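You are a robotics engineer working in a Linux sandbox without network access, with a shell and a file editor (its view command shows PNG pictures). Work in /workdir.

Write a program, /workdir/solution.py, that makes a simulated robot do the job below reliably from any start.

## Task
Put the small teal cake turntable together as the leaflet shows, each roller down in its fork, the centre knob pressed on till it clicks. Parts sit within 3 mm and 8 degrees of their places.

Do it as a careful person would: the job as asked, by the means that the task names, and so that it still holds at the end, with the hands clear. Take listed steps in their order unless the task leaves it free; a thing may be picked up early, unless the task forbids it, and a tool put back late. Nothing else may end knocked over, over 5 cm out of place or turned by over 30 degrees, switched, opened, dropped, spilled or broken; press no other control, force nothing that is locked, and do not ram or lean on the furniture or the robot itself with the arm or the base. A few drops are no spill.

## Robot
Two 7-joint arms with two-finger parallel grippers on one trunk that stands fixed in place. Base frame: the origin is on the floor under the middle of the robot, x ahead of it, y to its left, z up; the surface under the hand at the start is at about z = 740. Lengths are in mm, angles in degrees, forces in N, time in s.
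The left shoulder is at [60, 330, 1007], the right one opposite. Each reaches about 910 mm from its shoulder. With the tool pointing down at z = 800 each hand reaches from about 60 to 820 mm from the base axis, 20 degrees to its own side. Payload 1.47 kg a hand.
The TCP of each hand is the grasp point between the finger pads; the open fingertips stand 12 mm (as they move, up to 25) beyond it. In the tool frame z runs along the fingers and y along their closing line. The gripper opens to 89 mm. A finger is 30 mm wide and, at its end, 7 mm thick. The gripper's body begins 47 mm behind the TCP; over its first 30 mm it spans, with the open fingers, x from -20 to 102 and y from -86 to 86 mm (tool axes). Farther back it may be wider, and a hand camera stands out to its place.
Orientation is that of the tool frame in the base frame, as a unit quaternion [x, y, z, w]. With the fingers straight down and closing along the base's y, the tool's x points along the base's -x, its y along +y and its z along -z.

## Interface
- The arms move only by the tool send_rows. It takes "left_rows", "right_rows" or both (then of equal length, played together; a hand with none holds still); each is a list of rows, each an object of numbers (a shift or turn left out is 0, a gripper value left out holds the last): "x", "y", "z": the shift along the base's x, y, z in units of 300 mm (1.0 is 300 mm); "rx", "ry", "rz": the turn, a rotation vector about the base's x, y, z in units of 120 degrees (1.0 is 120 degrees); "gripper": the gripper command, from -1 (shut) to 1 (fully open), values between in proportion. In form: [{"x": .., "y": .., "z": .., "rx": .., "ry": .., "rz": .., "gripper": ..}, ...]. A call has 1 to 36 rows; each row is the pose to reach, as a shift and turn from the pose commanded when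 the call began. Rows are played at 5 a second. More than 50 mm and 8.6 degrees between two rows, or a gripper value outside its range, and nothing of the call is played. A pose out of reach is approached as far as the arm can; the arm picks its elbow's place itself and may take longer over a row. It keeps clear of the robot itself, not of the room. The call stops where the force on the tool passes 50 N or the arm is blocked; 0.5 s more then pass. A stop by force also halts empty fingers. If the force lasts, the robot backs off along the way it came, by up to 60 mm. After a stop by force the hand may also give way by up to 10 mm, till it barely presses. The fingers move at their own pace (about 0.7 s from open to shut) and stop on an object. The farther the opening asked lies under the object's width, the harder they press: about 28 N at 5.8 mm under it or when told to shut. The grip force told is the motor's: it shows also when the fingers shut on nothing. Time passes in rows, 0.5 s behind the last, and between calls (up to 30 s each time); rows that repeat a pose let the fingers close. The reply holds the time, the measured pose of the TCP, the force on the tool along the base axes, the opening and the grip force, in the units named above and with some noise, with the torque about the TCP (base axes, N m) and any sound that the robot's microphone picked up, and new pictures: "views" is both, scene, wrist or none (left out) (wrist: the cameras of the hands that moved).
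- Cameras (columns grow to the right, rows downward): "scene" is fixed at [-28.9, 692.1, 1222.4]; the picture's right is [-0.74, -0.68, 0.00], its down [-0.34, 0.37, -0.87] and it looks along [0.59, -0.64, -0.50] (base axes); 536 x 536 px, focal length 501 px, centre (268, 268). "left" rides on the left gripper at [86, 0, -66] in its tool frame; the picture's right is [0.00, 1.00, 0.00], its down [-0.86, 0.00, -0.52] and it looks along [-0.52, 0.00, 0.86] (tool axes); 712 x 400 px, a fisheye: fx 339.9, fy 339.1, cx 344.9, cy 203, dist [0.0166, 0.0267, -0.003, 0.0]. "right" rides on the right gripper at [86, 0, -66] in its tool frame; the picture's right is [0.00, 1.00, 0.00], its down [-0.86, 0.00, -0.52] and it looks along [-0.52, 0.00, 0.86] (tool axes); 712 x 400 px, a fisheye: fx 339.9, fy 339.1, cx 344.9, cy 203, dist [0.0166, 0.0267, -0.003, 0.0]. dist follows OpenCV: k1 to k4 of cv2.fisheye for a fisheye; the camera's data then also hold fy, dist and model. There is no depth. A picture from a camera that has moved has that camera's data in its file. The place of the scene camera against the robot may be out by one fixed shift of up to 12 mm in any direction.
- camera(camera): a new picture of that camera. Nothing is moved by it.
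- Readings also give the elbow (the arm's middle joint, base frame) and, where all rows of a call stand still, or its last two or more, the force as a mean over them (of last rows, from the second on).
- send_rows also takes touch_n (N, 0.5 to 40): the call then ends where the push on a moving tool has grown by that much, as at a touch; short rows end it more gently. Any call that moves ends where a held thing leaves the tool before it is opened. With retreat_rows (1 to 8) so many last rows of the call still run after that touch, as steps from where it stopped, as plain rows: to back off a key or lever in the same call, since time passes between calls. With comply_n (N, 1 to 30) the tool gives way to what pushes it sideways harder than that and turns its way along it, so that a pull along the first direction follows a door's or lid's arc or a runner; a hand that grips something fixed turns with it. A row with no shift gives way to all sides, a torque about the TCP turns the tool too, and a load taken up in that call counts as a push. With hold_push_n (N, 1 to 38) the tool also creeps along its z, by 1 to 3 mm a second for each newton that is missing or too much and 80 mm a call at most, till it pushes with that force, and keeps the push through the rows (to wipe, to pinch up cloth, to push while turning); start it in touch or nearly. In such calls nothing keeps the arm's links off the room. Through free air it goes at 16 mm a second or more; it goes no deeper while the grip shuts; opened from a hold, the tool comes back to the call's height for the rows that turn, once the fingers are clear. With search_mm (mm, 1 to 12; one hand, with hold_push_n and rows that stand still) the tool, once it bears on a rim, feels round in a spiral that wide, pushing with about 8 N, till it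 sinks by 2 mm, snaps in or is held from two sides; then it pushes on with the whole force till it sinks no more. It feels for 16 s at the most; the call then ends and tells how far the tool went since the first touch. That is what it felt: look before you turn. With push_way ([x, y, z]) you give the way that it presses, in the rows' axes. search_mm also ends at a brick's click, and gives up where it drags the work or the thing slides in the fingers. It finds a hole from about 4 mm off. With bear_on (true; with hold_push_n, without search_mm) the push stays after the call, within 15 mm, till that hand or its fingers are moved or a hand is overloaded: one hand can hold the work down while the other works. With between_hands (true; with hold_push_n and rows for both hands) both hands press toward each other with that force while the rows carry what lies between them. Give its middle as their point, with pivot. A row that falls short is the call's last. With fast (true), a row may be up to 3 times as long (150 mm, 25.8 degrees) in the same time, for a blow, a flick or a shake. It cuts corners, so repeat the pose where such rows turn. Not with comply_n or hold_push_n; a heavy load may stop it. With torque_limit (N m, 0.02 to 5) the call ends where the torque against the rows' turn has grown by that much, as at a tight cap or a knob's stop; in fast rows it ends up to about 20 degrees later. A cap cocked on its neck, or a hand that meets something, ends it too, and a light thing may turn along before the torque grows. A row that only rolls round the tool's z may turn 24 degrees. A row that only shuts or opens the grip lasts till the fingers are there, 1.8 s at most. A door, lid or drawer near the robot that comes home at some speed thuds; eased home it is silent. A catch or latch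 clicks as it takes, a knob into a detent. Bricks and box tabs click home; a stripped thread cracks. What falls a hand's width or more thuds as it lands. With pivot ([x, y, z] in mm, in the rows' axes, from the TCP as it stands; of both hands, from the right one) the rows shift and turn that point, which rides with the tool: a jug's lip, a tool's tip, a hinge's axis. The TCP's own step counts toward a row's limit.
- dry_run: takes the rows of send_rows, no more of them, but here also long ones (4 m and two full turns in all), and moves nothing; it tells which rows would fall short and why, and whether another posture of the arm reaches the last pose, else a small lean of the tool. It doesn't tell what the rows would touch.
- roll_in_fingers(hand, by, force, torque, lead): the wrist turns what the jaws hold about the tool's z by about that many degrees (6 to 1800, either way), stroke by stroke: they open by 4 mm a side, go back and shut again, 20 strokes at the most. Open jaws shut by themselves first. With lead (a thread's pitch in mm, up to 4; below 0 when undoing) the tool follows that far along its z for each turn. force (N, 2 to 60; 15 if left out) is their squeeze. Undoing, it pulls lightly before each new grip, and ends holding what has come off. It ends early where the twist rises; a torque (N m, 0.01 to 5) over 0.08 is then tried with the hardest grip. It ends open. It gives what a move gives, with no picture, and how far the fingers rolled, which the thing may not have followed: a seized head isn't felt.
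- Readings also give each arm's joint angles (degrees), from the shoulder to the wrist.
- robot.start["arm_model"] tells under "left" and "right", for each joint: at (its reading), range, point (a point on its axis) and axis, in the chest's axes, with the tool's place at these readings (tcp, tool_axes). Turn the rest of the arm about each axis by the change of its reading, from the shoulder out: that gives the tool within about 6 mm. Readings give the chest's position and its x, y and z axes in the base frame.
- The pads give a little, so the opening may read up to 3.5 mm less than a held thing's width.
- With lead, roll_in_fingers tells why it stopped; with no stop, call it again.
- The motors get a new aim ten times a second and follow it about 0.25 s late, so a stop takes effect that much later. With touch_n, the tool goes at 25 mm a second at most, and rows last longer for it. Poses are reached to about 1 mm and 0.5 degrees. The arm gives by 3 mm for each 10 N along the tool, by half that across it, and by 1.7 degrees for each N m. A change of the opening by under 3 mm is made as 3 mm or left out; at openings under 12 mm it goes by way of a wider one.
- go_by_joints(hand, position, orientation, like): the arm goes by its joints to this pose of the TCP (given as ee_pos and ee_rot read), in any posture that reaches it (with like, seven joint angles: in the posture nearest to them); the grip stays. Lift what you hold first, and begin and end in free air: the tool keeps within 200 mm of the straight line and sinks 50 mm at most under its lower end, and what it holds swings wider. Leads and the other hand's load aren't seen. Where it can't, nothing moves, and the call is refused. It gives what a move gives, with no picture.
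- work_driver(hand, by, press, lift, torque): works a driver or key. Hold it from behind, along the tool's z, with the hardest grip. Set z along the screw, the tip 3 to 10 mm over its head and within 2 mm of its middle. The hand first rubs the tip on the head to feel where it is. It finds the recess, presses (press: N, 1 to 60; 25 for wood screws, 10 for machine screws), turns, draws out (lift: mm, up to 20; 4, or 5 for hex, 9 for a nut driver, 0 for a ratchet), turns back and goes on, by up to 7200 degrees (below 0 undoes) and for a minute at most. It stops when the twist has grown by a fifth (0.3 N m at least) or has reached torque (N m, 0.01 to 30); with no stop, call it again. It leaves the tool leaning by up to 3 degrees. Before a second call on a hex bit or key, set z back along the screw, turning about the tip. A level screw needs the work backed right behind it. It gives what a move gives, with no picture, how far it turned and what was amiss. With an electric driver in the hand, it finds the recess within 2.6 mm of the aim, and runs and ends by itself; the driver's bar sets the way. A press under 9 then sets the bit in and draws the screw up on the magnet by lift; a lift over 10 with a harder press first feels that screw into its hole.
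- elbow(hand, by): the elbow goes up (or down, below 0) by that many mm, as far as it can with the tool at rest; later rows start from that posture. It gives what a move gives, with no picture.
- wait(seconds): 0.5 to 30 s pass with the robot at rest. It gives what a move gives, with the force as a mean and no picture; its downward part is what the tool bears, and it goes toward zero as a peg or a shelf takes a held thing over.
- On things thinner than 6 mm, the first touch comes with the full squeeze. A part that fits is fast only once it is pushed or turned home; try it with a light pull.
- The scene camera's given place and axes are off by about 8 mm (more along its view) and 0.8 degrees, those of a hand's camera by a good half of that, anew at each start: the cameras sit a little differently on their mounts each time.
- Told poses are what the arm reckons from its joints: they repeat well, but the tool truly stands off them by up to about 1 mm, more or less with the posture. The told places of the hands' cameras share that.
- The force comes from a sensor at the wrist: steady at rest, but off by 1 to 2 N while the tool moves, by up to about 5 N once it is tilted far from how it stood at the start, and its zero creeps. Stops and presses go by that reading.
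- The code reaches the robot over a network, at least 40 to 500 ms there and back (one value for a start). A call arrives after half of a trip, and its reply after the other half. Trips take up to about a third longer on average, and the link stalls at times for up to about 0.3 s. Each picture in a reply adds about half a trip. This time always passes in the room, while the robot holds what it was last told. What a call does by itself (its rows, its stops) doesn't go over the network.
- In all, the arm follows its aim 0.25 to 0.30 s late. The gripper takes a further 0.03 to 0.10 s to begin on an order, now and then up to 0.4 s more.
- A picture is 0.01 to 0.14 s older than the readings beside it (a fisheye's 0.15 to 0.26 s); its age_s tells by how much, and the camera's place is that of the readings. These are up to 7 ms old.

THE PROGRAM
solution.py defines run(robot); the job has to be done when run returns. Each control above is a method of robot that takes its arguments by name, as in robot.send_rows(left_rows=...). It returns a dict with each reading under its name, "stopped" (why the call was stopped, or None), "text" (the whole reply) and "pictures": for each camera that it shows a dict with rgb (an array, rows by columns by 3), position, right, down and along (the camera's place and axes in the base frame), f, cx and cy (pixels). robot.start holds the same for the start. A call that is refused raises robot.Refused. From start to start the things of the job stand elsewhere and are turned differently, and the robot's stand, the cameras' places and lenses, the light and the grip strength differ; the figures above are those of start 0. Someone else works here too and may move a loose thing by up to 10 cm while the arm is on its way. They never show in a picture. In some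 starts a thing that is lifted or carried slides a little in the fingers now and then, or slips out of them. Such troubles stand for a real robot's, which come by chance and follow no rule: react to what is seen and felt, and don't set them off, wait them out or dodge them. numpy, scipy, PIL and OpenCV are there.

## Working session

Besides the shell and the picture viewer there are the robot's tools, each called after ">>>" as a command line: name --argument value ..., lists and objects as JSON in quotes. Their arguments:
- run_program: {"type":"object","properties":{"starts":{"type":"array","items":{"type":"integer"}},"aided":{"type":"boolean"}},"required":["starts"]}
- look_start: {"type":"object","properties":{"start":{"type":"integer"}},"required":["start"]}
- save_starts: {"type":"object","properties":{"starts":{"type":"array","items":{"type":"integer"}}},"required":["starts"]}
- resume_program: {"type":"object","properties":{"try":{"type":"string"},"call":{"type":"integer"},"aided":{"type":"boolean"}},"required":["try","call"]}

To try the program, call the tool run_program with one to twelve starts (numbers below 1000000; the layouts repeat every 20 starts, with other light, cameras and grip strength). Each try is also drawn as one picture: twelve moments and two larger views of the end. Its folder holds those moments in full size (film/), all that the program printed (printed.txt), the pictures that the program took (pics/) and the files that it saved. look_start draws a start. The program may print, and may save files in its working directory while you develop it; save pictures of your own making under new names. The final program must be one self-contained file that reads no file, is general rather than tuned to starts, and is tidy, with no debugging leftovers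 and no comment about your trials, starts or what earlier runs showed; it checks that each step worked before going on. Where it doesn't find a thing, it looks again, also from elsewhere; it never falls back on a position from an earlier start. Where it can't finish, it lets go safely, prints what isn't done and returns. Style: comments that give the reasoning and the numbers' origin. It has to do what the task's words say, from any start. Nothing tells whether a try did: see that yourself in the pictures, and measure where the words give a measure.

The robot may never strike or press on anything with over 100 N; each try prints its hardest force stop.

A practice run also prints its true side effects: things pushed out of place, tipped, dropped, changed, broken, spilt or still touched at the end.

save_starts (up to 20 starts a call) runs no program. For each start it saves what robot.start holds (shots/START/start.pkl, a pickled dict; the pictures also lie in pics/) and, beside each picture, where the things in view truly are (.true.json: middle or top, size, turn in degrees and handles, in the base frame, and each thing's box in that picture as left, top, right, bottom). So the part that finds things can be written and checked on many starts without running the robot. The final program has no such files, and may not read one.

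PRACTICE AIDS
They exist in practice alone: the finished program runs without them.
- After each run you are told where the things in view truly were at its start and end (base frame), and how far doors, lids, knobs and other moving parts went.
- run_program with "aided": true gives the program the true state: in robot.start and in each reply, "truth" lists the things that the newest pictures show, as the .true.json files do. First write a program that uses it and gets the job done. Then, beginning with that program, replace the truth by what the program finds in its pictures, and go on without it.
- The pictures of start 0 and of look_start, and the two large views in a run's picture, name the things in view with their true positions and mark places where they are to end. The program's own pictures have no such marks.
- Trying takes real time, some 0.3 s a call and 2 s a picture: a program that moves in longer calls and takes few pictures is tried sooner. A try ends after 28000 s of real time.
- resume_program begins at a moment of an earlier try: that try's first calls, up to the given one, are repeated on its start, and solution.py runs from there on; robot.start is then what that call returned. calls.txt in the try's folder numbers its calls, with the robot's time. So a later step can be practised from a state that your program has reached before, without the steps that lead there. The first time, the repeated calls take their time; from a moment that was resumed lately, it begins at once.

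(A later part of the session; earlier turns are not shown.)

```bash
cd /workdir; cat dev/p4_job.py | tail -n +331; cat dev/footer.py
```

```text
            return None
        self.bench.note(part, pose)
        return pose

    def is_high(self, part, pose):
        """A knob that has not snapped stands only 2 mm high, too little to be sure of by sight."""
        if part is THE_KNOB:
            return not (self.hand.heard_snap or part is self.felt_home)
        return part is not self.felt_home and pose.place[2] > self.bench.seat(part).place[2] + SEATED

    def empty_forks(self, views):
        empty = []
        for fork in self.forks():
            roller, share = A_ROLLER.fit(views, fork, 1, 3, 3)
            if share > 0.35 and in_fork(roller, fork):
                self.bench.forget(A_ROLLER, fork.place)
            else:
                empty.append(fork)
        return empty

    def follow(self, views):
        """Follow the turntable by its track, or by the platter that hides that. False if it is gone."""
        bench = self.bench
        part = THE_PLATTER if self.due is THE_KNOB else THE_FOOT
        before = bench.poses[part][0]
        pose, share = part.fit(views, before, 4, 0.1)
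        if share < 0.3:     # cage, rollers and fingers may hide more than half of the track
            return False
        bench.note(part, pose)
        bench.note(THE_FOOT, Pose(pose.place).at_height(bench.table + TRACK_H))
        return True

    def next_step(self):
        """Look at the turntable. Gives the first part that is not in place, its seat, and its pose
        if it has stuck on its way down there; None when all is done."""
        bench = self.bench
        views = self.look_at(bench.foot.place + 15 * Z, 220)
        if self.due is THE_PLATTER:
            pose = self.on_spindle(THE_PLATTER, views)
            if pose and self.is_high(THE_PLATTER, pose):
                return THE_PLATTER, None, pose
            if not pose:
                self.notice(views)
                if all(apart(p.place, bench.foot.place) < 170 for p in bench.poses[THE_PLATTER]):
                    return THE_PLATTER, None, None      # fallen on the turntable, it has to go aside
            self.due = THE_KNOB if pose else A_ROLLER
        if not self.follow(views):
            top = self.find(THE_PLATTER if self.due is THE_KNOB else THE_FOOT)
            bench.note(THE_FOOT, Pose(top.place).at_height(bench.table + TRACK_H))
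            raise Mishap('the turntable has been moved')
        # Cage and rollers are checked anew for as long as they can be seen.
        for part in STEPS[STEPS.index(THE_CAGE if self.due is A_ROLLER else self.due):]:
            self.due = part
            if part is A_ROLLER:
                for fork in self.empty_forks(views):
                    return part, fork, None
            else:
                pose = None if part is THE_PLATTER else self.on_spindle(part, views)
                if not pose or self.is_high(part, pose):
                    return part, None if pose else bench.seat(part), pose
        return None

    # ---- handling

    def placing(self, part, held, seat):
        """The strain and the tool's pose for putting a held part on a seat."""
        lean = np.clip(upright_lean(part, held), *LEANS)
        yaws = range(-70, 250, 10)
        if seat.tilt > 45:
            yaws = bearing(seat.axis) + 90 * by_faces(held) + np.array([0, 180])
        tools = [Pose(seat.place, tool_axes(yaw, lean)) @ Pose(-held.place) for yaw in yaws]
        return self.easiest(tools, part.width_in(held) + 10, seat.place)

    def choose_grip(self, part, pose, seat):
        """The part's pose in the tool frame for the grip that is easiest here and at its seat."""
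        options = []
        for tools in part.grips(pose):
            opening = part.width_in(tools[0].inverse() @ pose) + 10
            # A round part can be put down at any turn; with the others the side matters there too.
            for group in [tools] if len(tools) > 2 else [[tool] for tool in tools]:
                strain, tool = self.easiest(group, opening, pose.place)
                held = tool.inverse() @ pose
                lean = upright_lean(part, held)
                if part.askew(pose) or seat is None:
                    # Let go within 20 degrees of upright, a part settles on its end.
                    strain += max(0, abs(lean - np.clip(lean, *LEANS)) - 20)
                else:
                    # Fingers that lean, stand aside or roll hold less of the part, and less exactly.
                    strain += abs(lean) / 2.5 + abs(held.place[0]) / 2 + 25 * abs(tool.axes[2, 1])
                    strain += self.placing(part, held, seat)[0]
                options.append((strain, held))
        return min(options, key=lambda option: option[0])[1]

    def pick(self, part, pose, seat):
        hand = self.hand
        held = self.choose_grip(part, pose, seat)
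        width = part.width_in(held)
        self.travel(pose @ held.inverse() + 28 * Z, width + 10)
        # A last look from the hand's own place cancels the arm's errors, and shows a late move.
        seen, share = part.fit([hand.look()], pose, 2, 0.1)
        if share < part.sure or apart(seen.place, pose.place) > 5:
            raise Mishap(f'the {part.name} is no longer there')
        tool = seen @ held.inverse()
        hand.move(tool + 22 * Z)
        if hand.go(tool, step=4, touch_n=6) and hand.pose.place[2] > tool.place[2] + 2:
            fingertips = box((0,), (-width / 2 - 9, width / 2 + 9), (tip_reach(width),))
            self.bench.felt.extend(hand.pose(fingertips))
            raise Mishap(f'the fingers met something beside the {part.name}')
        hand.grip(width - 7)            # the full squeeze begins 5.8 mm under the width
        if not width - 4 < hand.opening < width + 2:        # the pads give by up to 3.5 mm
            hand.grip(width + 10)
            raise Mishap(f'the fingers did not close on the {part.name}')
        # Closing has drawn the part to the fingers' middle.
        self.part, self.held = part, Pose((hand.pose.inverse()(seen.place)) * (1, 0, 1), held.axes)
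        self.bench.forget(part, pose.place)
        self.bench.felt.clear()
        self.felt_home, hand.heard_snap = None, False
        self.rise()

    def holds(self):
        """Fingers that have lost a part go on closing."""
        return self.hand.opening > self.part.width_in(self.held) - 4.5

    def check_grip(self):
        if not self.holds():
            raise Mishap(f'the {self.part.name} has slipped out')

    def release(self):
        """Open the fingers, note where that leaves the part, and rise."""
        part, pose = self.part, self.hand.pose @ self.held
        self.hand.grip(part.width_in(self.held) + (8 if part is A_ROLLER else 10))
        self.part = self.held = None
        self.bench.note(part, pose)
        self.rise()

    def set_aside(self):
        """Put the held part down on the open table, as upright as the wrist can turn it."""
        part, hand = self.part, self.hand
        self.rise()
        spot = self.bench.free_spot(part, hand.pose.place)
        _, tool = self.placing(part, self.held, Pose(spot + 20 * Z))
        tool += (self.bench.table - tool(self.outline())[:, 2].min()) * Z
        self.travel(tool + 12 * Z)
        hand.go(tool + -2 * Z, step=3, touch_n=4)
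        self.check_grip()
        self.release()

    def has_slid(self, view):
        """Whether the held part clearly shows elsewhere in the fingers than where it was gripped."""
        gripped = self.hand.pose @ self.held
        _, share = self.part.fit([view], gripped, 0.5, 0.5, 1, windows=(3, 3))
        pose, better = self.part.fit([view], gripped, 2, 2, 8, windows=(14, 8, 4, 3))
        return better > share + 0.3 and (np.linalg.norm(pose.place - gripped.place) > 1.5
                                         or angle_between(pose.axis, gripped.axis) > 4)

    def insert(self, seat):
        """Bring the held part above its seat, look, feel the way down and push it home."""
        part, hand, bench = self.part, self.hand, self.bench
        _, tool = self.placing(part, self.held, seat)
        hover = (SPINDLE_H + 10 + part.below - part.seat) * Z
        # A roller that is 2 mm off along its axle lands on the posts, so both ways are tried.
        for shift in (0, 2, -4) if part is A_ROLLER else (0, 0):
            tool += shift * seat.axis
            self.travel(tool + hover)
            view, before = hand.look(), bench.foot.place
            # Too little shows of a roller between the fingers; one that has slid is felt to stop early.
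            if part is not A_ROLLER and self.has_slid(view):
                raise Mishap(f'the {part.name} has slid in the fingers')
            if part is not THE_PLATTER and not self.follow([view]):     # the platter hides the foot
                raise Mishap('the turntable is no longer there')
            tool += bench.foot.place - before
            # A roller is let go 3 mm early, where the fingertips still clear the fork's cheeks.
            hand.go(tool + hover, tool + (3 if part is A_ROLLER else -1.5) * Z, step=2.5, touch_n=6)
            self.check_grip()
            lift = hand.pose.place[2] - tool.place[2]
            if lift < part.rim:
                break
        else:
            raise Mishap(f'the {part.name} does not go in')
        if part.push and lift > 1:
            hand.press(part.push)
        if part is THE_PLATTER and hand.pose.place[2] > tool.place[2] + 6:
            raise Mishap('the platter does not go down')        # let go there, it might slide off
        self.release()

    def press_home(self, part, pose):
        """Press with the fingertips on a part that has stuck on its way down, and feel if it is home."""
        hand, reach = self.hand, part.above + tip_reach(part.thumb)
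        tools = [Pose(pose.place + reach * Z, tool_axes(yaw)) for yaw in range(-70, 250, 10)]
        _, tool = self.easiest(tools, part.thumb, pose.place)
        self.travel(tool + 25 * Z, part.thumb)
        hand.go(tool + -4 * Z, step=2, touch_n=4)
        hand.press(FIRM[self.mishaps > 0])
        lift = hand.pose.place[2] - reach - self.bench.seat(part).place[2]
        self.rise()
        if lift > 1.5 or (part is THE_KNOB and not hand.heard_snap and (lift > 0.8 or not self.mishaps)):
            raise Mishap(f'the {part.name} stays {lift:.0f} mm high')
        self.felt_home = part

    def free_hand(self):
        """After whatever happened, have the fingers empty, clear of the things and well turned."""
        if self.part and self.holds():
            self.set_aside()
        elif self.part:
            self.hand.wait(2)       # what has slipped out comes to rest
            pose = self.hand.pose @ self.held
            self.bench.note(self.part, pose.at_height(self.bench.table + self.part.below))
            self.part = self.held = None
        self.rise()
        self.unwind()

    def assemble(self):
        for _ in range(ROUNDS):
            try:
                self.free_hand()
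                step = self.next_step()
                if step is None:
                    return
                part, seat, stuck = step
                if stuck and self.mishaps < 2:      # else it is taken off again
                    self.press_home(part, stuck)
                    continue
                pose = self.find(part)
                self.pick(part, pose, seat)
                if seat and not part.askew(pose):
                    self.insert(seat)
                    self.mishaps = 0
            except Mishap as mishap:
                print(f'Trying again: {mishap}')
                self.mishaps += 1
        raise Unfinished('it has been tried often enough')

    def withdraw(self):
        """Leave the hand empty and high above the table."""
        for _ in range(3):
            try:
                self.free_hand()
                return self.travel(HOME, OPEN)
            except Mishap as mishap:
                print(f'Withdrawing again: {mishap}')


def run(robot):
    job = Job(robot)
    try:
        job.survey()
        job.assemble()
        print('The turntable is together.')
    except (Unfinished, Mishap) as reason:
        print('Not fitted:', ', '.join(part.name for part in job.left_to_fit()) + f' ({reason}).')
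    if job.bench:
        job.withdraw()


# ---- development hooks
import pickle as _pickle, time as _time, sys as _sys
np.set_printoptions(precision=2, suppress=True, linewidth=200)
def show(p): return f'[{p.place[0]:.1f} {p.place[1]:.1f} {p.place[2]:.1f} tilt {p.tilt:.0f} to {bearing(p.axis):.0f} yaw {p.yaw:.0f}]'
_run, _look, _call = run, Hand.look, Hand.call
_views, _log = [], []
def note(*a): _log.append('## ' + ' '.join(map(str, a)))
def _look2(self):
    v = _look(self)
    _views.append(dict(rgb=v.rgb.astype(np.uint8), position=v.place, right=v.axes[:, 0], down=v.axes[:, 1], along=v.axes[:, 2], f=v.focal[0], fy=v.focal[1],
                       cx=v.centre[0], cy=v.centre[1], dist=v.dist, tcp=self.pose.place, quat=Rotation.from_matrix(self.pose.axes).as_quat(), w=self.opening, mount=self.mount.copy(), time=self.reply['time']))
    _log.append(f'    view {len(_views) - 1}')
    return v
def _call2(self, control, **o):
    try: return _call(self, control, **o)
    finally:
        r = self.reply; rows = o.pop(self.side + '_rows', [])
        if o != {'seconds': 0.5}:
            extra = [l for l in r['text'].split('\n') if not l.startswith(('time', 'left_', 'right_', 'chest', 'left joints', 'right joints', 'stops so'))]
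            lean = math.degrees(math.asin(-self.pose.axes[2, 0]))
            _log.append(f"{r['time']:.1f} {self.side[0]} n{len(rows)} {'joints' if 'like' in o else o or ''} at {self.pose.place} yaw {wrist_yaw(self.pose):.0f} lean {lean:.0f} f {self.force} w {self.opening} j {np.round(self.joints).astype(int).tolist()} {' | '.join(extra)}")
_print = print
def print(*a):
    t = ' '.join(map(str, a)); _print(t[:110]); note(t)
Hand.look, Hand.call = _look2, _call2
def _after(cls, name, report):
    old = getattr(cls, name)
    def new(*a, **o):
        r = old(*a, **o); f = _sys._getframe(1)
        report(r, f.f_code.co_name, f.f_locals, *a)
        return r
    setattr(cls, name, new)
def _fitted(r, who, L, part, views, pose, *a):
    if who in ('pick', 'on_spindle', 'empty_forks', 'follow', 'has_slid', 'take_stock'):
        note(' ', who, part.name, (r[0].place - L.get('seat' if who == 'on_spindle' else '', pose).place).round(1), round(angle_between(r[0].axis, pose.axis), 1), round(r[1], 2))
_after(Part, 'fit', _fitted)
_after(Job, 'take_stock', lambda r, w, L, j, x: note('calibrated', j.hand.mount, show(j.bench.foot), 'leaflet', show(j.bench.leaflet), 'wall', round(j.bench.wall), {p.name: len(q) for p, q in j.bench.poses.items()}))
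_after(Job, 'find', lambda r, w, L, j, part: note('  found', part.name, show(r)))
_after(Job, 'next_step', lambda r, w, L, j: r and note(r[0].name, 'stuck' if r[2] else '' if r[1] else 'aside', round(j.hand.reply['time'])))
_after(Job, 'choose_grip', lambda held, w, L, j, part, pose, seat: note('  grip room', round(j.bench.room((pose @ held.inverse())(hand_outline(part.width_in(held) + 10)))), 'yaw', round(wrist_yaw(pose @ held.inverse())), 'lean', round(upright_lean(part, held)), held.place.round(1)))
_after(Job, 'check_grip', lambda r, w, L, j: w == 'insert' and note('  lowered', (j.hand.pose.place - L['tool'].place).round(1), j.hand.force))
_after(Hand, 'press', lambda r, w, L, h, f: note('  pressed', w, f, (h.pose.place - L['tool'].place).round(1), 'lift', w == 'press_home' and round(h.pose.place[2] - L['reach'] - L['self'].bench.seat(L['part']).place[2], 1), h.heard_snap))
def run(robot):
    t0 = _time.process_time()
    try: _run(robot)
    finally:
        _log.append(f'## cpu {_time.process_time() - t0:.0f}')
        _pickle.dump(_views, open('views.pkl', 'wb')); open('log.txt', 'w').write('\n'.join(_log) + '\n')
```

```bash
cd /workdir; head -290 dev/p2_vision.py
```

```text
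# ---------------------------------------------------------------------------------- pictures

MAP_STEP = 1.5          # mm per pixel of the pictures redrawn as seen from above


class View:
    """A hand camera's picture, with the geometry to go between pixels and the room."""

    def __init__(self, picture, hand):
        self.hand = hand
        self.rgb = picture['rgb'].astype(np.float32)
        u, _, vt = np.linalg.svd(np.column_stack([picture[k] for k in ('right', 'down', 'along')]))
        self.axes, self.place = u @ vt, np.array(picture['position'], float)
        self.focal = np.array([picture['f'], picture['fy']])
        self.centre = np.array([picture['cx'], picture['cy']])
        self.dist = picture['dist']
        self.colours = {}
        self.free = self._mask_fingers(hand)

    def project(self, points, mount=None):
        """Pixels of points. mount is the camera's shift and turn from its given place."""
        mount = self.hand.mount if mount is None else mount
        q = ((points - self.place) @ self.axes - mount[:3]) @ turn('xyz', mount[3:])
        off_axis = np.hypot(q[..., 0], q[..., 1]) + 1e-9
        angle = np.arctan2(off_axis, q[..., 2])
        bent = angle * np.polyval([*self.dist[::-1], 1.0], angle ** 2)
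        return q[..., :2] * (bent / off_axis)[..., None] * self.focal + self.centre

    def _mask_fingers(self, hand):
        """Where the picture shows the room: not the fingers and their links, not the lens' rim."""
        free = (self.rgb.max(axis=2) > 0).astype(np.uint8)
        free = cv2.erode(cv2.morphologyEx(free, cv2.MORPH_CLOSE, np.ones((15, 15))), np.ones((7, 7)))
        inner, tip = hand.opening / 2, tip_reach(hand.opening)
        for side in (-1, 1):
            pad = box((-16, 16), (side * (inner - 0.5), side * (inner + 9)), (tip - 45, tip + 1))
            link = box((-17, 19), (side * inner, side * (inner + 28)), (tip - 60, tip - 36))
            for piece in (pad, link):
                pixels = self.project(hand.pose(piece)).round().astype(np.int32)
                cv2.fillConvexPoly(free, cv2.convexHull(pixels), 0)
        return cv2.erode(free, np.ones((5, 5)), borderValue=0).astype(np.float32)

    def colour(self, name):
        """How much of a colour each pixel has. Mostly as ratios, so that the light drops out."""
        if name not in self.colours:
            r, g, b = cv2.split(cv2.GaussianBlur(self.rgb, (0, 0), 0.7) + 6)
            self.colours[name] = {
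                'teal': lambda: (g - r) / (g + r),
                # A pure ratio would spread the pink into the black of the forks.
                'pink': lambda: 3.3 * (r + b - 2 * g) / (r + b + 2 * g + 400),
                'wood': lambda: (r - b) / (r + b),
                'gold': lambda: self._yellower_than_wood((r + g) / 2, b),
                'dark': lambda: -0.3 * np.log(r + g + b),
                # Dark and colourless: a shadow is dark too, but keeps the colour of its ground.
                'black': lambda: self.colour('dark') - 1.5 * np.hypot(r - g, r - b) / (r + g + b + 30),
            }[name]()
        return self.colours[name]

    def _yellower_than_wood(self, yellow, blue):
        """Bronze lacks blue by the same amount on its bright top and its dark side."""
        wood = (self.colour('wood') > 0.12) & (yellow > np.percentile(yellow, 30))
        if not wood.any():
            return np.zeros_like(yellow)
        lack = np.median((blue / yellow)[wood]) * yellow - blue
        return np.maximum(1.5 * lack / np.median(yellow[wood]), -0.2)

    def shows(self, points):
        return sample(self.free, self.project(points)) > 0.99

    def read(self, colour, points):
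        return sample(self.colour(colour), self.project(points))

    def from_above(self, colour, z):
        """The picture redrawn on the level z: its points, their colour, and which are in sight."""
        along = self.axes[:, 2]
        middle = self.place + along * (z - self.place[2]) / along[2]
        steps = np.arange(-200, 201) * MAP_STEP
        plane = middle + steps[:, None, None] * Y + steps[:, None] * X
        pixels = self.project(plane).astype(np.float32)
        return (plane, cv2.remap(self.colour(colour), pixels, None, cv2.INTER_LINEAR),
                cv2.remap(self.free, pixels, None, cv2.INTER_NEAREST))

    def eye(self):
        return self.place + self.axes @ self.hand.mount[:3]


def sample(image, pixels):
    """The image between its pixels; 0 outside it."""
    return ndimage.map_coordinates(image, [pixels[..., 1], pixels[..., 0]], order=1)


# ------------------------------------------------------------------------------------ shapes

class Rings:
    """Flat circles, each (centre, radius, colour, side, half).

    side is 1 where the colour lies inside the circle, else -1. half is 1 or -1 where only the
    half near to or far from the camera shows as an edge, else 0.
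    """

    def __init__(self, circles):
        self.circles = circles

    def outline(self, view, pose):
        """Points of the part, the picture's direction out of the colour there, and the colour."""
        edges = []
        for centre, radius, colour, side, half in self.circles:
            points = circle(radius, count=int(24 + radius)) + centre
            pixels = view.project(pose(points))
            along = np.roll(pixels, -1, axis=0) - np.roll(pixels, 1, axis=0)
            normals = along[:, ::-1] * (1, -1) / np.linalg.norm(along, axis=1)[:, None]
            outward = np.sign(np.sum(normals * (pixels - pixels.mean(axis=0))))
            keep = half * (points - centre) @ (pose.inverse()(view.place) - centre) >= 0
            edges.append((points[keep], normals[keep] * outward * side, colour))
        return edges


class Solid:
    """A part of one colour made of convex pieces. Its outline below 'floor' may be hidden."""

    def __init__(self, colour, pieces, floor=-np.inf):
        self.colour, self.pieces, self.floor = colour, pieces, floor

    def outline(self, view, pose):
        covered = np.zeros(view.free.shape, np.uint8)
        points, normals = [], []
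        for piece in self.pieces:
            pixels = view.project(pose(piece))
            order = cv2.convexHull(pixels.astype(np.float32), returnPoints=False)[:, 0]
            cv2.fillConvexPoly(covered, (pixels[order] * 16).round().astype(np.int32), 1, shift=4)
            loop = np.append(order, order[0])
            sides = np.diff(pixels[loop], axis=0)
            lengths = np.linalg.norm(sides, axis=1) + 1e-9
            ends = np.append(0, np.cumsum(lengths))
            at = np.arange(1.0, ends[-1], 2.5)          # a point every 2.5 pixels
            side = np.searchsorted(ends, at) - 1
            points.append(np.column_stack([np.interp(at, ends, c) for c in piece[loop].T]))
            normals.append(sides[side][:, ::-1] * (1, -1) / lengths[side][:, None])
        points, normals = np.vstack(points), np.vstack(normals)
        pixels = view.project(pose(points))
        keep = points @ pose.axes[2] > self.floor
        for beyond in (2.0, 3.5):                       # only edges against the background
            keep &= sample(covered, pixels + beyond * normals) == 0
        return [(points[keep], normals[keep], self.colour)]


def turned_piece(*profile):
    return np.vstack([circle(radius, z) for radius, z in profile])


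def cage_pieces():
    """The hub and five arms; each fork is two cheeks, two side bars and four posts."""
    arm = [box((17, 42), (-3.8, 3.8), (0, 5))]
    for side in (-1, 1):
        cheek = (FORK_R + side * 7, FORK_R + side * 10.8)
        arm.append(box(cheek, (-15, 15), (0, 7.2)))
        arm.append(box((44, 60), (side * 12, side * 15), (0, 4.5)))
        post = ((3, 7), (11, 7), (7.8, 16.8), (5, 16.8), (3, 12))
        arm += [np.array([[r, way * t, z] for r in cheek for t, z in post]) for way in (-1, 1)]
    pieces = [piece @ turn('z', 72 * k).T for k in range(5) for piece in arm]
    return [piece - 9 * Z for piece in [turned_piece((18, 0), (18, 17.4)), *pieces]]


# The foot's origin is the middle of its track, the platter's the middle of its top, and that of
# the others their centre. The platter has two raised teal rings; through its finger holes the
# dark shows between the near top edge and the far bottom edge of its 8 mm plate.
FOOT = Rings([((0, 0, 0), 44.0, 'teal', 1, 0), ((0, 0, 0), 60.0, 'teal', -1, 0)])
PLATTER = Rings([((0, 0, 0.8), radius, 'teal', side, 0)
                 for radius, side in ((58.4, -1), (63.7, 1), (78.4, -1), (83.7, 1))]
                + [((0, at, z), 14.0, 'dark', 1, half)
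                   for at in (-HOLE_AT, HOLE_AT) for z, half in ((0, 1), (-8, -1))])
BUSH = Solid('gold', [turned_piece((9.8, -9.5), (11, -8.3), (11, 8.3), (9.8, 9.5))])
KNOB = Solid('teal', [turned_piece((11, -7.5), (11, 5.5), (9, 7.5))])
CAGE = Solid('black', cage_pieces())
ROLLER = Solid('pink', [turned_piece((10, -6), (11, -5), (11, 5), (10, 6))],
               floor=-6.0)                              # the rest may be in a pocket or a fork


# ----------------------------------------------------------------------------------- fitting

EDGE_STEP = 0.05        # least change of a colour over two pixels that counts as an edge
EDGE_NOISE = 1.5        # pixels; more than one edge's scatter, as neighbours share their errors
MOUNT_SPREAD = (5, 5, 5, 0.5, 0.5, 0.5)      # the error of a hand camera's given place and axes
SEEN = 0.45             # share of its outline that a part shows even beside and behind others


def find_edges(view, shape, pose, window, mount=None):
    """Look across the expected outline, window pixels either way, for the colour's steepest drop.

    Gives the part's points, the normals, the edges' pixels, and how many points were in sight.
    """
    steps = np.arange(-window - 1, window + 1.01, 0.25)
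    middles = steps[4:-4]
    found, in_sight = [], 0
    for points, normals, colour in shape.outline(view, pose):
        pixels = view.project(pose(points), mount)
        across = pixels[:, None] + normals[:, None] * steps[:, None]
        free = sample(view.free, across).min(axis=1, initial=1) > 0.99
        profile = sample(view.colour(colour), across)
        drop = profile[:, :-8] - profile[:, 8:]
        peak, at = drop.max(axis=1), drop.argmax(axis=1)
        weight = np.clip(drop - 0.6 * peak[:, None], 0, None) * (abs(middles - middles[at, None]) < 2.1)
        offset = weight @ middles / (weight.sum(axis=1) + 1e-9)
        good = free & (peak > EDGE_STEP) & (at > 0) & (at < len(middles) - 1)
        found.append((points[good], normals[good], (pixels + normals * offset[:, None])[good]))
        in_sight += free.sum()
    return *(np.vstack(column) for column in zip(*found)), in_sight


def fit(views, shape, pose, sideways, height, tilt=0, spin=0, windows=(8, 6, 4, 3), calibrate=False):
    """Move a shape onto its edges in the views; with calibrate, the camera's mount too.

    sideways, height, tilt and spin tell how far the pose may be off (0: it is known). Gives the
    pose and the share of the outline within 1.2 pixels of an edge, in the worst of the views.
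    """
    hand = views[0].hand
    # The unknowns: the pose's shift and turn, the mount, and the pixels by which blur swells it.
    first = np.array([*np.zeros(6), *hand.mount, 0.0])
    spread = np.array([sideways, sideways, height, tilt, tilt, spin,
                       *np.multiply(MOUNT_SPREAD, calibrate), 0.3])
    free, now = np.flatnonzero(spread), first.copy()

    def pose_at(state):
        return (pose + state[:3]).turned('xyz', state[3:6])

    def misses(state):
        moved = pose_at(state)
        return [np.sum((view.project(moved(points), state[6:12]) - pixels) * normals, axis=1) + state[12]
                for view, (points, normals, pixels, _) in zip(views, edges)]

    for window in windows:
        edges = [find_edges(view, shape, pose_at(now), window, now[6:12]) for view in views]
        miss = np.concatenate(misses(now))
        slopes = np.column_stack([(np.concatenate(misses(now + 0.01 * np.eye(13)[i])) - miss) / 0.01
                                  for i in free])
        prior, step = spread[free] ** -2, np.zeros(len(free))
        for scale in np.geomspace(window, window / 4, 8):      # stray edges count ever less
            weight = 1 / (1 + ((miss + slopes @ step) / scale) ** 2) / EDGE_NOISE ** 2
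            step = -np.linalg.solve(slopes.T * weight @ slopes + np.diag(prior),
                                    slopes.T * weight @ miss + prior * (now - first)[free])
        now[free] += step
    share = min(np.sum(abs(miss) < 1.2) / max(in_sight, 20)
                for miss, (*_, in_sight) in zip(misses(now), edges))
    if calibrate:
        hand.mount = now[6:12]
    return pose_at(now), share


def best_of(fits):
    return max(fits, key=lambda result: result[1])


# ------------------------------------------------------------------------------------- parts

# A hold is the tool's lean, the part's place across the fingers' width, and the tool's roll to
# the side. Leaning fingers reach deep enough with their lower corner only, and beside another
# thing they have to stand aside. A fallen part is taken so that the wrist can stand it up.
HOLDS = ((0, 0, 0), (0, 7, 0), (0, -7, 0), (10, 6, 0), (18, 8, 0), (25, 8, 0), (-12, -7, 0))
TURNING_HOLDS = ((20, -1, 0), (-50, -6, 0), (0, 0, 0), (0, 7, 0), (0, -7, 0))


def by_faces(held):
    """Whether the fingers close along a held part's axis."""
    return abs(held.axis[1]) > 0.9


class Part:
    """A kind of part. Unless a kind says otherwise it is small, round and stands upright.

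    colour, contrast       what it stands out by, and about half of what a true one gives
    radius, below, above   its extent from its origin
    width, gap             what the fingers close on, and their tips' height above its underside
    seat                   its origin above the track when it is in place
    rim                    stopped higher than this above its seat, it has not found its way in
    push, thumb            the push that the grip bears, and the opening for pressing on its top
    """

    tilt = 0                    # of its axis when it is in place
    either_way = False          # whether its two ends are alike
    spins = range(0, 360, 10)   # the turns about its axis at which the fingers fit it
    holds = HOLDS
    sure = SEEN                 # the share of its outline that tells it from other things
    pattern_turns = (0,)
    pattern_heights = (0,)      # above its place on the table; a plain spot is found at any

    def depth(self, pose, up=Z):
        """How far the part reaches down from its origin."""
        along = abs(pose.axis @ up)
        return self.below * along + self.radius * math.sqrt(max(0.0, 1 - along ** 2))
```

```bash
cd /workdir; tail -n +291 dev/p2_vision.py; cat dev/tv.py
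```

```text
    def askew(self, pose):
        return abs(pose.tilt - self.tilt) > 12

    def posts(self, pose):
        """The part as upright cylinders that the hand has to miss: place, radius, top."""
        return [(pose.place, self.radius, pose.place[2] + self.depth(pose) + self.above - self.below)]

    def outline(self):
        """Points on its faces, too close together for the spindle to pass unnoticed."""
        radii = np.linspace(0, self.radius, 2 + int(self.radius / 20))
        return np.vstack([circle(radius, z, 1 + int(radius / 2))
                          for radius in radii for z in (-self.below, self.above)])

    def width_in(self, held):
        """Between the fingers, given its pose in the tool frame."""
        return self.width

    def grips(self, pose):
        """For each way to hold the part, the poses of the tool that take it so."""
        holds, gap = self.holds, self.gap
        if pose.tilt < 25:
            frames = [pose.turned('z', spin) for spin in self.spins]
        else:       # the fingers close level, across the axis
            yaws = self.spins if pose.tilt > 155 else bearing(pose.axis) + np.array([0, 180])
            frames = [Pose(pose.place).turned('z', yaw) for yaw in yaws]
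            if self.askew(pose):
                holds, gap = TURNING_HOLDS, 2.5
        depth = self.depth(pose, frames[0].axis) - gap
        return [[frame @ grip_pose(*hold, depth, self.width) for frame in frames] for hold in holds]

    def pattern(self, radius, angle):
        """Where, seen from above, the part has its colour and where it has not."""
        return radius < 12, (radius > 20) & (radius < 26)

    def starts(self, views, pose):
        """Poses to fit from, each with how far its tilt may be off: upright, then lying."""
        return [(Pose(pose.place), 0.3)] + [(Pose(pose.place, turn('ZY', (yaw, 90))), 12)
                                            for yaw in range(0, 180, 30)]

    def candidates(self, view, z):
        """Rough poses, the clearest first, of what looks like this part with its origin at z."""
        plane, colour, seen = view.from_above(self.colour, z)
        # Less of the colour than the table has is no contrast, or a gap in the cage would be gold.
        colour = np.maximum(colour, np.median(colour[seen > 0])) * seen

        def mean_under(mask):
            kernel = mask.astype(np.float32) / mask.sum()
            total, cover = (cv2.filter2D(image, -1, kernel, borderType=cv2.BORDER_CONSTANT)
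                            for image in (colour, seen))
            return np.where(cover > 0.55, total / np.maximum(cover, 0.55), np.nan)

        span = int(max(self.radius + 8, 27) / MAP_STEP)
        y, x = np.mgrid[-span:span + 1, -span:span + 1] * MAP_STEP
        scores = []
        for yaw in self.pattern_turns:
            inside, outside = self.pattern(np.hypot(x, y), np.degrees(np.arctan2(y, x)) - yaw)
            scores.append(np.nan_to_num(mean_under(inside) - mean_under(outside)))
        best, turns = np.max(scores, axis=0), np.take(self.pattern_turns, np.argmax(scores, axis=0))
        peaks = np.argwhere((best > self.contrast) & (best == ndimage.maximum_filter(best, span)))
        peaks = sorted(map(tuple, peaks), key=lambda peak: -best[peak])[:12]
        return [Pose(plane[peak]).turned('z', turns[peak]) for peak in peaks]

    def fit(self, views, pose, sideways, height, tilt=0, **options):
        return fit(views, self.shape, pose, sideways, height, tilt, 10 * (self.radius > 50), **options)

    def match(self, views, pose):
        """The best fit of this part near a rough place, however it lies."""
        return best_of(self.fit(views, start, 5, 5, tilt) for start, tilt in self.starts(views, pose))

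    def sight(self, views, table, possible):
        """Poses of this part, the surest first, where the rays of two views meet at a possible place."""
        found, tried = [], []
        for height in self.pattern_heights:
            rays = [(view, pose) for view in views
                    for pose in self.candidates(view, table + self.below + height)]
            for (view, pose), (other, other_pose) in itertools.combinations(rays, 2):
                if view is other or apart(pose.place, other_pose.place) > 60:
                    continue
                place, miss = crossing(view.eye(), pose.place, other.eye(), other_pose.place)
                too_low = max(0, table + self.below - place[2])     # rough rays may meet in the table
                if (miss < 7 and too_low < 20 and possible(place + too_low * Z)
                        and all(np.linalg.norm(place - earlier) > 12 for earlier in tried)):
                    tried.append(place)
                    pose, share = self.match([view, other], Pose(place, pose.axes))
                    if (share > self.sure and possible(pose.place)
                            and all(apart(pose.place, p.place) > 12 for p, _ in found)):
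                        found.append((pose, share))
            if found:
                break
        return [pose for pose, _ in sorted(found, key=lambda result: -result[1])]


def crossing(start, through, other_start, other_through):
    """Where two rays pass nearest to each other, and by how much they miss."""
    ways = np.column_stack([through - start, other_start - other_through])
    lengths = np.linalg.lstsq(ways, other_start - start, rcond=None)[0]
    one, other = start + lengths[0] * ways[:, 0], other_start - lengths[1] * ways[:, 1]
    return (one + other) / 2, np.linalg.norm(one - other)


class Foot(Part):
    name, shape, colour, contrast = 'foot', FOOT, 'teal', 0.12
    radius, below, above = 80.0, TRACK_H, 0.0

    def posts(self, pose):
        return super().posts(pose) + [(pose.place, 6.0, pose.place[2] + SPINDLE_H)]

    def pattern(self, radius, angle):
        return (abs(radius - 33) < 7) | (abs(radius - 69) < 5), abs(radius - 52) < 5

    def starts(self, views, pose):
        return [(pose, 0)]


class Bush(Part):
    name, shape, colour, contrast, sure = 'bush', BUSH, 'gold', 0.05, 0.6
    radius, below, above, width, gap = 11.0, 9.5, 9.5, 22.0, 3.0
    seat, rim, push, thumb = 9.5, 36.0, 22.0, 14.0
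    either_way = True


class Cage(Part):
    """Taken by its hub, above the arms."""

    name, shape, colour, contrast = 'cage', CAGE, 'black', 0.2
    radius, below, above, width, gap = 65.0, 9.0, 9.0, 36.0, 7.0
    seat, rim, push, thumb = 9.0, 17.0, 22.0, 24.0
    pattern_turns, pattern_heights = range(0, 72, 6), (0, 25)

    def forks(self, pose):
        """The poses of the five rollers in it."""
        return [pose.turned('z', 72 * k) @ Pose((FORK_R, 0, 2), turn('y', 90)) for k in range(5)]

    def posts(self, pose):
        return [(pose.place, 18.0, pose.place[2] + 9)] + [(fork.place, 19.0, fork.place[2] + 11)
                                                          for fork in self.forks(pose)]

    def pattern(self, radius, angle):
        angle = np.radians(wrap(angle, 72))
        out, across = radius * np.cos(angle), abs(radius * np.sin(angle))
        inside = (radius < 17) | ((out < 63) & (across < np.where(out < 41, 3.5, 14)))
        return inside, (radius > 24) & (radius < 70) & (across > np.where(out < 37, 9, 20))

    def starts(self, views, pose):
        return [(pose, 0.3), (pose, 10)]


class Roller(Part):
    """Taken by its faces, which centres it where the fork is narrow, or near the wall by its tread.

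    Either way the grip is so high that the fingertips clear the holder and the fork.
    """

    name, shape, colour, contrast = 'roller', ROLLER, 'pink', 0.1
    radius, below, above, width, gap = 11.0, 6.0, 6.0, 22.0, 5.5
    seat, rim, push, thumb = 11.0, 7.0, 0.0, 0.0
    tilt, either_way = 90, True
    # On the round tread the tool may roll, which takes its knuckles away from the leaflet's edge.
    holds = HOLDS + tuple((*hold, roll) for hold in ((0, 0), (0, 7), (10, 8)) for roll in (-7, 7))

    def width_in(self, held):
        return self.below + self.above if by_faces(held) else self.width

    def grips(self, pose):
        """Those by the tread, and those by the faces with the fingertips just above the axle."""
        frames = [Pose(pose.place).turned('z', bearing(pose.axis) + yaw) for yaw in (90, 270)]
        reach = tip_reach(self.below + self.above) + 4.5        # 2 clear of the 5 mm axle
        holds = [Pose((offset, 0, reach), tool_axes(0, lean).T).inverse()
                 for lean, offset in ((0, 0), (-45, -4)) if not self.askew(pose)]
        return super().grips(pose) + [[frame @ hold for frame in frames] for hold in holds]

    def starts(self, views, pose):
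        """On its tread, or tipped over onto the end of its axle, which then stands at 43 degrees."""
        return [(Pose(pose.place, turn('ZY', (yaw, tilt))), 12)
                for tilt, turns in ((90, 180), (43, 360)) for yaw in range(0, turns, 45)]


class Platter(Part):
    """The 30 mm fingers are wider than its finger holes, so they lean and dip one corner in."""

    name, shape, colour, contrast, sure = 'platter', PLATTER, 'teal', 0.06, 0.3
    radius, below, above, width, gap = 95.0, 18.0, 1.0, 34.0, 13.5
    seat, rim, push, thumb = 30.7, 16.0, 10.0, 14.0
    spins, holds = (0, 180), ((-35, -13.7, 0),)

    def candidates(self, view, z):
        """Each thin teal line that is one of its rings tells its place and tilt."""
        plane, colour, seen = view.from_above(self.colour, z)
        thin = cv2.morphologyEx(colour, cv2.MORPH_TOPHAT, np.ones((9, 9))) * seen > self.contrast
        lines, _ = ndimage.label(thin & (colour > 0))
        eye, poses = view.eye(), []

        def pose_at(state):
            return Pose(state[:3], turn('xy', state[3:]))

        def misses(state, points, radius):
            pose, rays = pose_at(state), points - eye
            hits = eye + rays * ((pose.place - eye) @ pose.axis / (rays @ pose.axis))[:, None]
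            return np.linalg.norm(hits - pose.place, axis=1) - radius

        for line in np.flatnonzero(np.bincount(lines.ravel()) > 350)[1:]:    # about half a ring
            points = plane[lines == line][::7]
            for radius in (61, 81):
                ring = least_squares(misses, [*points.mean(axis=0), 0, 0], args=(points, radius),
                                     loss='soft_l1', max_nfev=30)
                if np.median(abs(ring.fun)) < 2.5 and -20 < ring.x[2] - z < 70:
                    poses.append(pose_at(ring.x))
        return poses

    def starts(self, views, pose):
        """The rings don't tell where the finger holes are, so go round and look for the dark."""
        ring = pose(circle(HOLE_AT, -4, 180))
        dark = sum(view.read('dark', ring) * view.shows(ring) for view in views)
        seen = sum(view.shows(ring) for view in views)
        dark = (dark[:90] + dark[90:]) / np.maximum(seen[:90] + seen[90:], 1)
        dark = ndimage.gaussian_filter1d(np.where(dark, dark, dark.min()), 6, mode='wrap')
        return [(pose.turned('z', 2 * dark.argmax() - 90), 5)]


class Knob(Part):
    """Its snap takes more than the grip bears, so it is set down first and then pressed from above."""

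    name, shape, colour, contrast, sure = 'knob', KNOB, 'teal', 0.15, 0.6
    radius, below, above, width, gap = 11.0, 7.5, 7.5, 22.0, 3.0
    seat, rim, push, thumb = 39.5, 14.0, 0.0, 0.0

    def with_bore_below(self, view, pose):
        """The outline hardly tells its ends apart, but the bore is darker than its rim by about 0.2."""
        if pose.axis @ (view.place - pose.place) < 0:
            pose = pose.turned('x', 180)
        middle, rim = (view.read('dark', pose(circle(radius, self.above))) for radius in (2.5, 7.5))
        return pose.turned('x', 180) if np.percentile(middle, 80) > np.median(rim) + 0.09 else pose


THE_FOOT, THE_BUSH, THE_CAGE, A_ROLLER, THE_PLATTER, THE_KNOB = (
    kind() for kind in (Foot, Bush, Cage, Roller, Platter, Knob))


def find_leaflet(views, foot):
    """The left end of the leaflet's lower edge, with y along that edge.

    The edge is the longest straight line behind the foot with wood before it and paper behind.
    """
    xs, ys = np.arange(70, 320, 2.0), np.arange(-150, 400, 3.0)
    best, corner = 0.0, None
    for yaw in np.arange(-9, 9.1, 1.5):
        frame = Pose(foot.place - TRACK_H * Z).turned('z', yaw)
        before, behind = (frame(box(xs + side, ys, (0,))) for side in (-2.5, 2.5))
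        votes = 0
        for view in views:
            # Wood and paper differ by about 0.2 in this colour; half of that decides.
            paler = np.clip(view.read('wood', before) - view.read('wood', behind), 0, 0.2)
            votes = votes + (paler - 0.1) * view.shows(before) * view.shows(behind)
        runs = np.cumsum(votes.reshape(len(xs), len(ys)), axis=1)
        if runs.max() > best:
            best, (i, j) = runs.max(), np.unravel_index(runs.argmax(), runs.shape)
            corner = frame @ Pose((xs[i], ys[j] + 1.5, 0))
    if best < 3:        # 30 clear votes, or 90 mm of the edge in one picture
        raise Mishap('the leaflet is not in sight')
    return corner
import pickle, types, time, json, glob
exec(open('/workdir/dev/p1_head.py').read()+open('/workdir/dev/p2_vision.py').read())
np.set_printoptions(precision=2,suppress=True,linewidth=170)
class H:
    def __init__(s,mount=None): s.mount=np.zeros(6) if mount is None else np.array(mount,float)
    def view(s,p):
        s.pose=Pose(p['tcp'],Rotation.from_quat(p['quat']).as_matrix()); s.opening=p['w']; return View(p,s)
def load(run, idx=None):
    V=pickle.load(open(f'/workdir/runs/{run}/views.pkl','rb')); h=H(V[-1]['mount'])
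    return [h.view(V[i]) for i in (range(len(V)) if idx is None else idx)]
def show(p): return f'[{p.place[0]:.1f} {p.place[1]:.1f} {p.place[2]:.1f} tilt {p.tilt:.0f} to {bearing(p.axis):.0f} yaw {p.yaw:.0f}]'
def truth(s):
    T={}
    for c in ['scene','left','right']:
        for t in json.load(open(f'/workdir/shots/{s}/pics/000_{c}.true.json'))['things']: T[(t['name'],tuple(t['centre']))]=t
    return list(T.values())
def overlay(v,shape,pose,k=3,pad=15,size=None,window=3,marks=True):
    im=cv2.resize(255*(v.rgb/255)**0.7,None,fx=k,fy=k,interpolation=cv2.INTER_CUBIC); im=np.clip(im,0,255).astype(np.uint8)
    fr=cv2.resize(v.free,None,fx=k,fy=k)<.5; im[fr]=im[fr]*0.7+np.array([0,0,60])
    allp=[]
    for pts,n,c in shape.outline(v,pose):
        uv=v.project(pose(pts)); allp.append(uv)
        if marks:
            for u in uv: cv2.circle(im,tuple(((u+.5)*k-.5).round().astype(int)),1,(255,0,0),-1)
    pts,n,px,_=find_edges(v,shape,pose,window)
    if marks:
        for u in px: cv2.circle(im,tuple(((u+.5)*k-.5).round().astype(int)),1,(0,255,0),-1)
    allp=np.vstack(allp); c=(allp.min(0)+allp.max(0))/2*k
    if size is None: size=((allp.max(0)-allp.min(0)+2*pad)*k).astype(int)
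    return cv2.getRectSubPix(im,(int(size[0]),int(size[1])),tuple(float(round(x)) for x in c))
def tile(ims,n):
    h=max(i.shape[0] for i in ims); w=max(i.shape[1] for i in ims)
    ims=[np.pad(i,((0,h-i.shape[0]),(0,w-i.shape[1]),(0,0))) for i in ims]; ims+=[ims[0]*0]*(-len(ims)%n)
    return np.vstack([np.hstack(ims[i:i+n]) for i in range(0,len(ims),n)])
def save(name, im): cv2.imwrite(name, np.clip(im, 0, 255).astype(np.uint8)[:, :, ::-1])
```

```bash
cd /workdir; grep -n "##" runs/026_start30/log.txt | sed -n 1,400p | cut -c1-150 | awk 'NR>70' | head -150
```

```text
262:##   empty_forks roller [-0.   0.3 -0.2] 0.2 0.79
263:##   empty_forks roller [-0.7  0.2 -0.1] 0.6 0.72
264:##   empty_forks roller [-0.  -0.7  1.2] 0.7 0.88
265:##   empty_forks roller [0.4 1.1 3.7] 1.3 0.05
266:##   empty_forks roller [ 0.7 -2.7  0.2] 0.4 0.0
267:## roller  362
272:##   found roller [713.4 414.5 759.8 tilt 90 to -10 yaw -10]
273:##   grip room 14 yaw -10 lean 10 [ 6. -0. 21.]
277:##   pick roller [-0.5  0.6 -0. ] 0.0 1.0
285:##   follow foot [0.1 0.3 0. ] 0.0 0.47
287:##   lowered [ 0.2 -0.   3.2] [-0.1 -0.1 -0.1]
297:##   follow foot [-0.2 -0.4  0. ] 0.0 0.58
298:##   on_spindle cage [ 0.  -0.5  0. ] 0.1 0.72
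299:##   empty_forks roller [-0.   0.4 -0.2] 0.4 0.79
300:##   empty_forks roller [-0.7  0.5 -0.3] 0.1 0.76
301:##   empty_forks roller [ 0.  -0.3  0.8] 1.0 0.91
302:##   empty_forks roller [0.1 0.3 0.3] 1.8 0.89
303:##   empty_forks roller [-0.2 -0.1 -1.2] 0.2 0.0
304:## roller  416
310:##   found roller [659.2 448.7 759.8 tilt 90 to -9 yaw -9]
311:##   grip room 50 yaw 81 lean 0 [ 0.   0.  29.4]
315:##   pick roller [0.2 0.4 0. ] 0.0 0.97
323:##   follow foot [-0.3  0.  -0. ] 0.0 0.52
325:##   lowered [-0.3 -0.2  3. ] [ 0.   0.1 -0.1]
333:##   follow foot [ 0.2  0.1 -0. ] 0.0 0.6
334:##   on_spindle cage [ 0.  -0.5  0.1] 0.1 0.65
335:##   empty_forks roller [ 0.1  0.4 -0.3] 0.3 0.79
336:##   empty_forks roller [-0.6  0.4 -0.2] 0.5 0.76
337:##   empty_forks roller [ 0.1 -0.4  0.9] 0.1 0.82
338:##   empty_forks roller [0.1 0.2 0.2] 1.5 0.86
339:##   empty_forks roller [-0.9 -0.5  1.1] 1.5 0.91
340:## platter  460
345:##   found platter [476.7 381.7 758.8 tilt 0 to -31 yaw -22]
346:##   grip room 88 yaw 158 lean -35 [-13.7   0.   19.8]
350:##   pick platter [ 0.  -0.5  0. ] 0.0 0.96
357:##   has_slid platter [ 0.2  0.  -0.2] 0.2 0.94
358:##   has_slid platter [ 0.2  0.  -0.2] 0.3 0.94
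360:##   lowered [-0.2  0.2 -0.6] [-1.   1.3  1.1]
370:##   on_spindle platter [ 0.5 -0.3  0.1] 0.2 0.9
371:##   follow platter [ 0. -0. -0.] 0.0 0.91
372:##   on_spindle knob [0. 0. 0.] 0.0 0.0
373:## knob  508
424:## Trying again: the knob is nowhere to be seen
429:##   follow platter [-0.   0.4  0.1] 0.0 0.92
430:##   on_spindle knob [-0.1 -0.  10.4] 0.0 0.02
431:## knob  622
486:## Trying again: the knob is nowhere to be seen
491:##   follow platter [ 0.  -0.3  0. ] 0.0 0.9
492:##   on_spindle knob [0. 0. 0.] 0.0 0.0
493:## knob  749
520:##   found knob [476.3 208.2 748.3 tilt 0 to 48 yaw 0]
521:##   grip room 126 yaw 90 lean 0 [ 7.  -0.  20.5]
525:##   pick knob [-0.   2.7  0. ] 0.0 0.13
526:## Trying again: the knob is no longer there
533:##   follow platter [0.1 0.1 0. ] 0.0 0.9
534:##   on_spindle knob [0. 0. 0.] 0.0 0.0
535:## knob  815
586:## Trying again: the knob is nowhere to be seen
591:##   follow platter [-0.1  0.1  0. ] 0.0 0.91
592:##   on_spindle knob [0. 0. 0.] 0.0 0.0
593:## knob  929
648:## Trying again: the knob is nowhere to be seen
653:##   follow platter [-0.  -0.1  0. ] 0.0 0.9
654:##   on_spindle knob [0. 0. 0.] 0.0 0.0
655:## knob  1056
682:##   found knob [476.2 208.0 748.3 tilt 0 to 38 yaw 0]
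683:##   grip room 126 yaw 90 lean 0 [ 7.   0.  20.5]
687:##   pick knob [-0.2  2.9  0. ] 0.0 0.13
688:## Trying again: the knob is no longer there
695:##   follow platter [-0.1  0.3 -0. ] 0.0 0.9
696:##   on_spindle knob [0. 0. 0.] 0.0 0.0
697:## knob  1123
748:## Trying again: the knob is nowhere to be seen
753:##   follow platter [ 0.1 -0.2  0. ] 0.0 0.92
754:##   on_spindle knob [-0.1  0.   1.9] 0.0 0.0
755:## knob  1237
810:## Trying again: the knob is nowhere to be seen
815:##   follow platter [-0.3 -0.2  0. ] 0.0 0.91
816:##   on_spindle knob [0. 0. 0.] 0.0 0.0
817:## knob  1364
844:##   found knob [476.9 208.1 747.7 tilt 111 to 11 yaw 10]
845:##   grip room -15 yaw 11 lean 61 [-6.   0.  19.4]
849:##   pick knob [-2.6  0.6  0. ] 0.0 0.03
850:## Trying again: the knob is no longer there
857:##   follow platter [0.9 2.5 0. ] 0.0 0.04
866:##   found platter [518.5 141.5 792.0 tilt 21 to 39 yaw 66]
867:## Trying again: the turntable has been moved
872:##   follow platter [0.1 0.3 0.1] 0.0 0.87
873:##   on_spindle knob [ 0.  -0.  -0.6] 0.0 0.0
874:## knob  1451
928:## Trying again: the knob is nowhere to be seen
933:##   follow platter [-0.1 -0.3 -0.1] 0.0 0.65
934:##   on_spindle knob [ 0.  -0.1 -1. ] 0.0 0.02
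935:## knob  1578
985:## Trying again: the knob is nowhere to be seen
990:##   follow platter [-0.  -0.1 -0. ] 0.0 0.88
991:##   on_spindle knob [0. 0. 0.] 0.0 0.0
992:## knob  1683
1039:## Trying again: the knob is nowhere to be seen
1044:##   follow platter [-0.2 -0.  -0.1] 0.0 0.89
1045:##   on_spindle knob [ 0.  -0.  -0.8] 0.0 0.0
1046:## knob  1787
1100:## Trying again: the knob is nowhere to be seen
1106:##   follow platter [ 0.1 -0.1 -0. ] 0.0 0.64
1107:##   on_spindle knob [-0.1  0.  -5.6] 0.0 0.0
1108:## knob  1919
1158:## Trying again: the knob is nowhere to be seen
1163:##   follow platter [0.1 0.4 0. ] 0.0 0.88
1164:##   on_spindle knob [0. 0. 0.] 0.0 0.0
1165:## knob  2025
1212:## Trying again: the knob is nowhere to be seen
1217:##   follow platter [-0.2 -0.1 -0. ] 0.0 0.87
1218:##   on_spindle knob [ 0.  -0.  -1.1] 0.0 0.0
1219:## knob  2129
1270:## Trying again: the knob is nowhere to be seen
1276:##   follow platter [ 0.2 -0.   0. ] 0.0 0.63
1277:##   on_spindle knob [-0.1  0.  -3. ] 0.0 0.0
1278:## knob  2252
1324:## Trying again: the knob is nowhere to be seen
1329:##   follow platter [-0.   0.1  0. ] 0.0 0.88
1330:##   on_spindle knob [0. 0. 0.] 0.0 0.0
1331:## knob  2348
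1378:## Trying again: the knob is nowhere to be seen
1383:##   follow platter [-0.1 -0.2 -0.1] 0.0 0.88
1384:##   on_spindle knob [ 0.  -0.  -1.1] 0.0 0.0
1385:## knob  2452
1436:## Trying again: the knob is nowhere to be seen
1442:##   follow platter [0.1 0.1 0.1] 0.0 0.63
1443:##   on_spindle knob [-0.  -0.  -2.2] 0.0 0.0
1444:## knob  2575
1490:## Trying again: the knob is nowhere to be seen
1495:##   follow platter [-0.1 -0.1  0.1] 0.0 0.89
1496:##   on_spindle knob [0. 0. 0.] 0.0 0.0
1497:## knob  2671
1544:## Trying again: the knob is nowhere to be seen
1551:##   follow platter [ 0.1 -0.1  0. ] 0.0 0.87
1552:##   on_spindle knob [-0.1  0.   1.5] 0.0 0.0
1553:## knob  2781
1604:## Trying again: the knob is nowhere to be seen
1610:##   follow platter [-0.1  0.1 -0. ] 0.0 0.63
1611:##   on_spindle knob [-0.1  0.  -3.7] 0.0 0.0
1612:## knob  2904
1662:## Trying again: the knob is nowhere to be seen
1667:##   follow platter [-0.  -0.1 -0.1] 0.0 0.88
1668:##   on_spindle knob [0. 0. 0.] 0.0 0.0
1669:## knob  3009
1716:## Trying again: the knob is nowhere to be seen
1723:##   follow platter [0.1 0.2 0. ] 0.0 0.88
1724:##   on_spindle knob [-0.1 -0.   1.1] 0.0 0.0
1725:## knob  3118
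```

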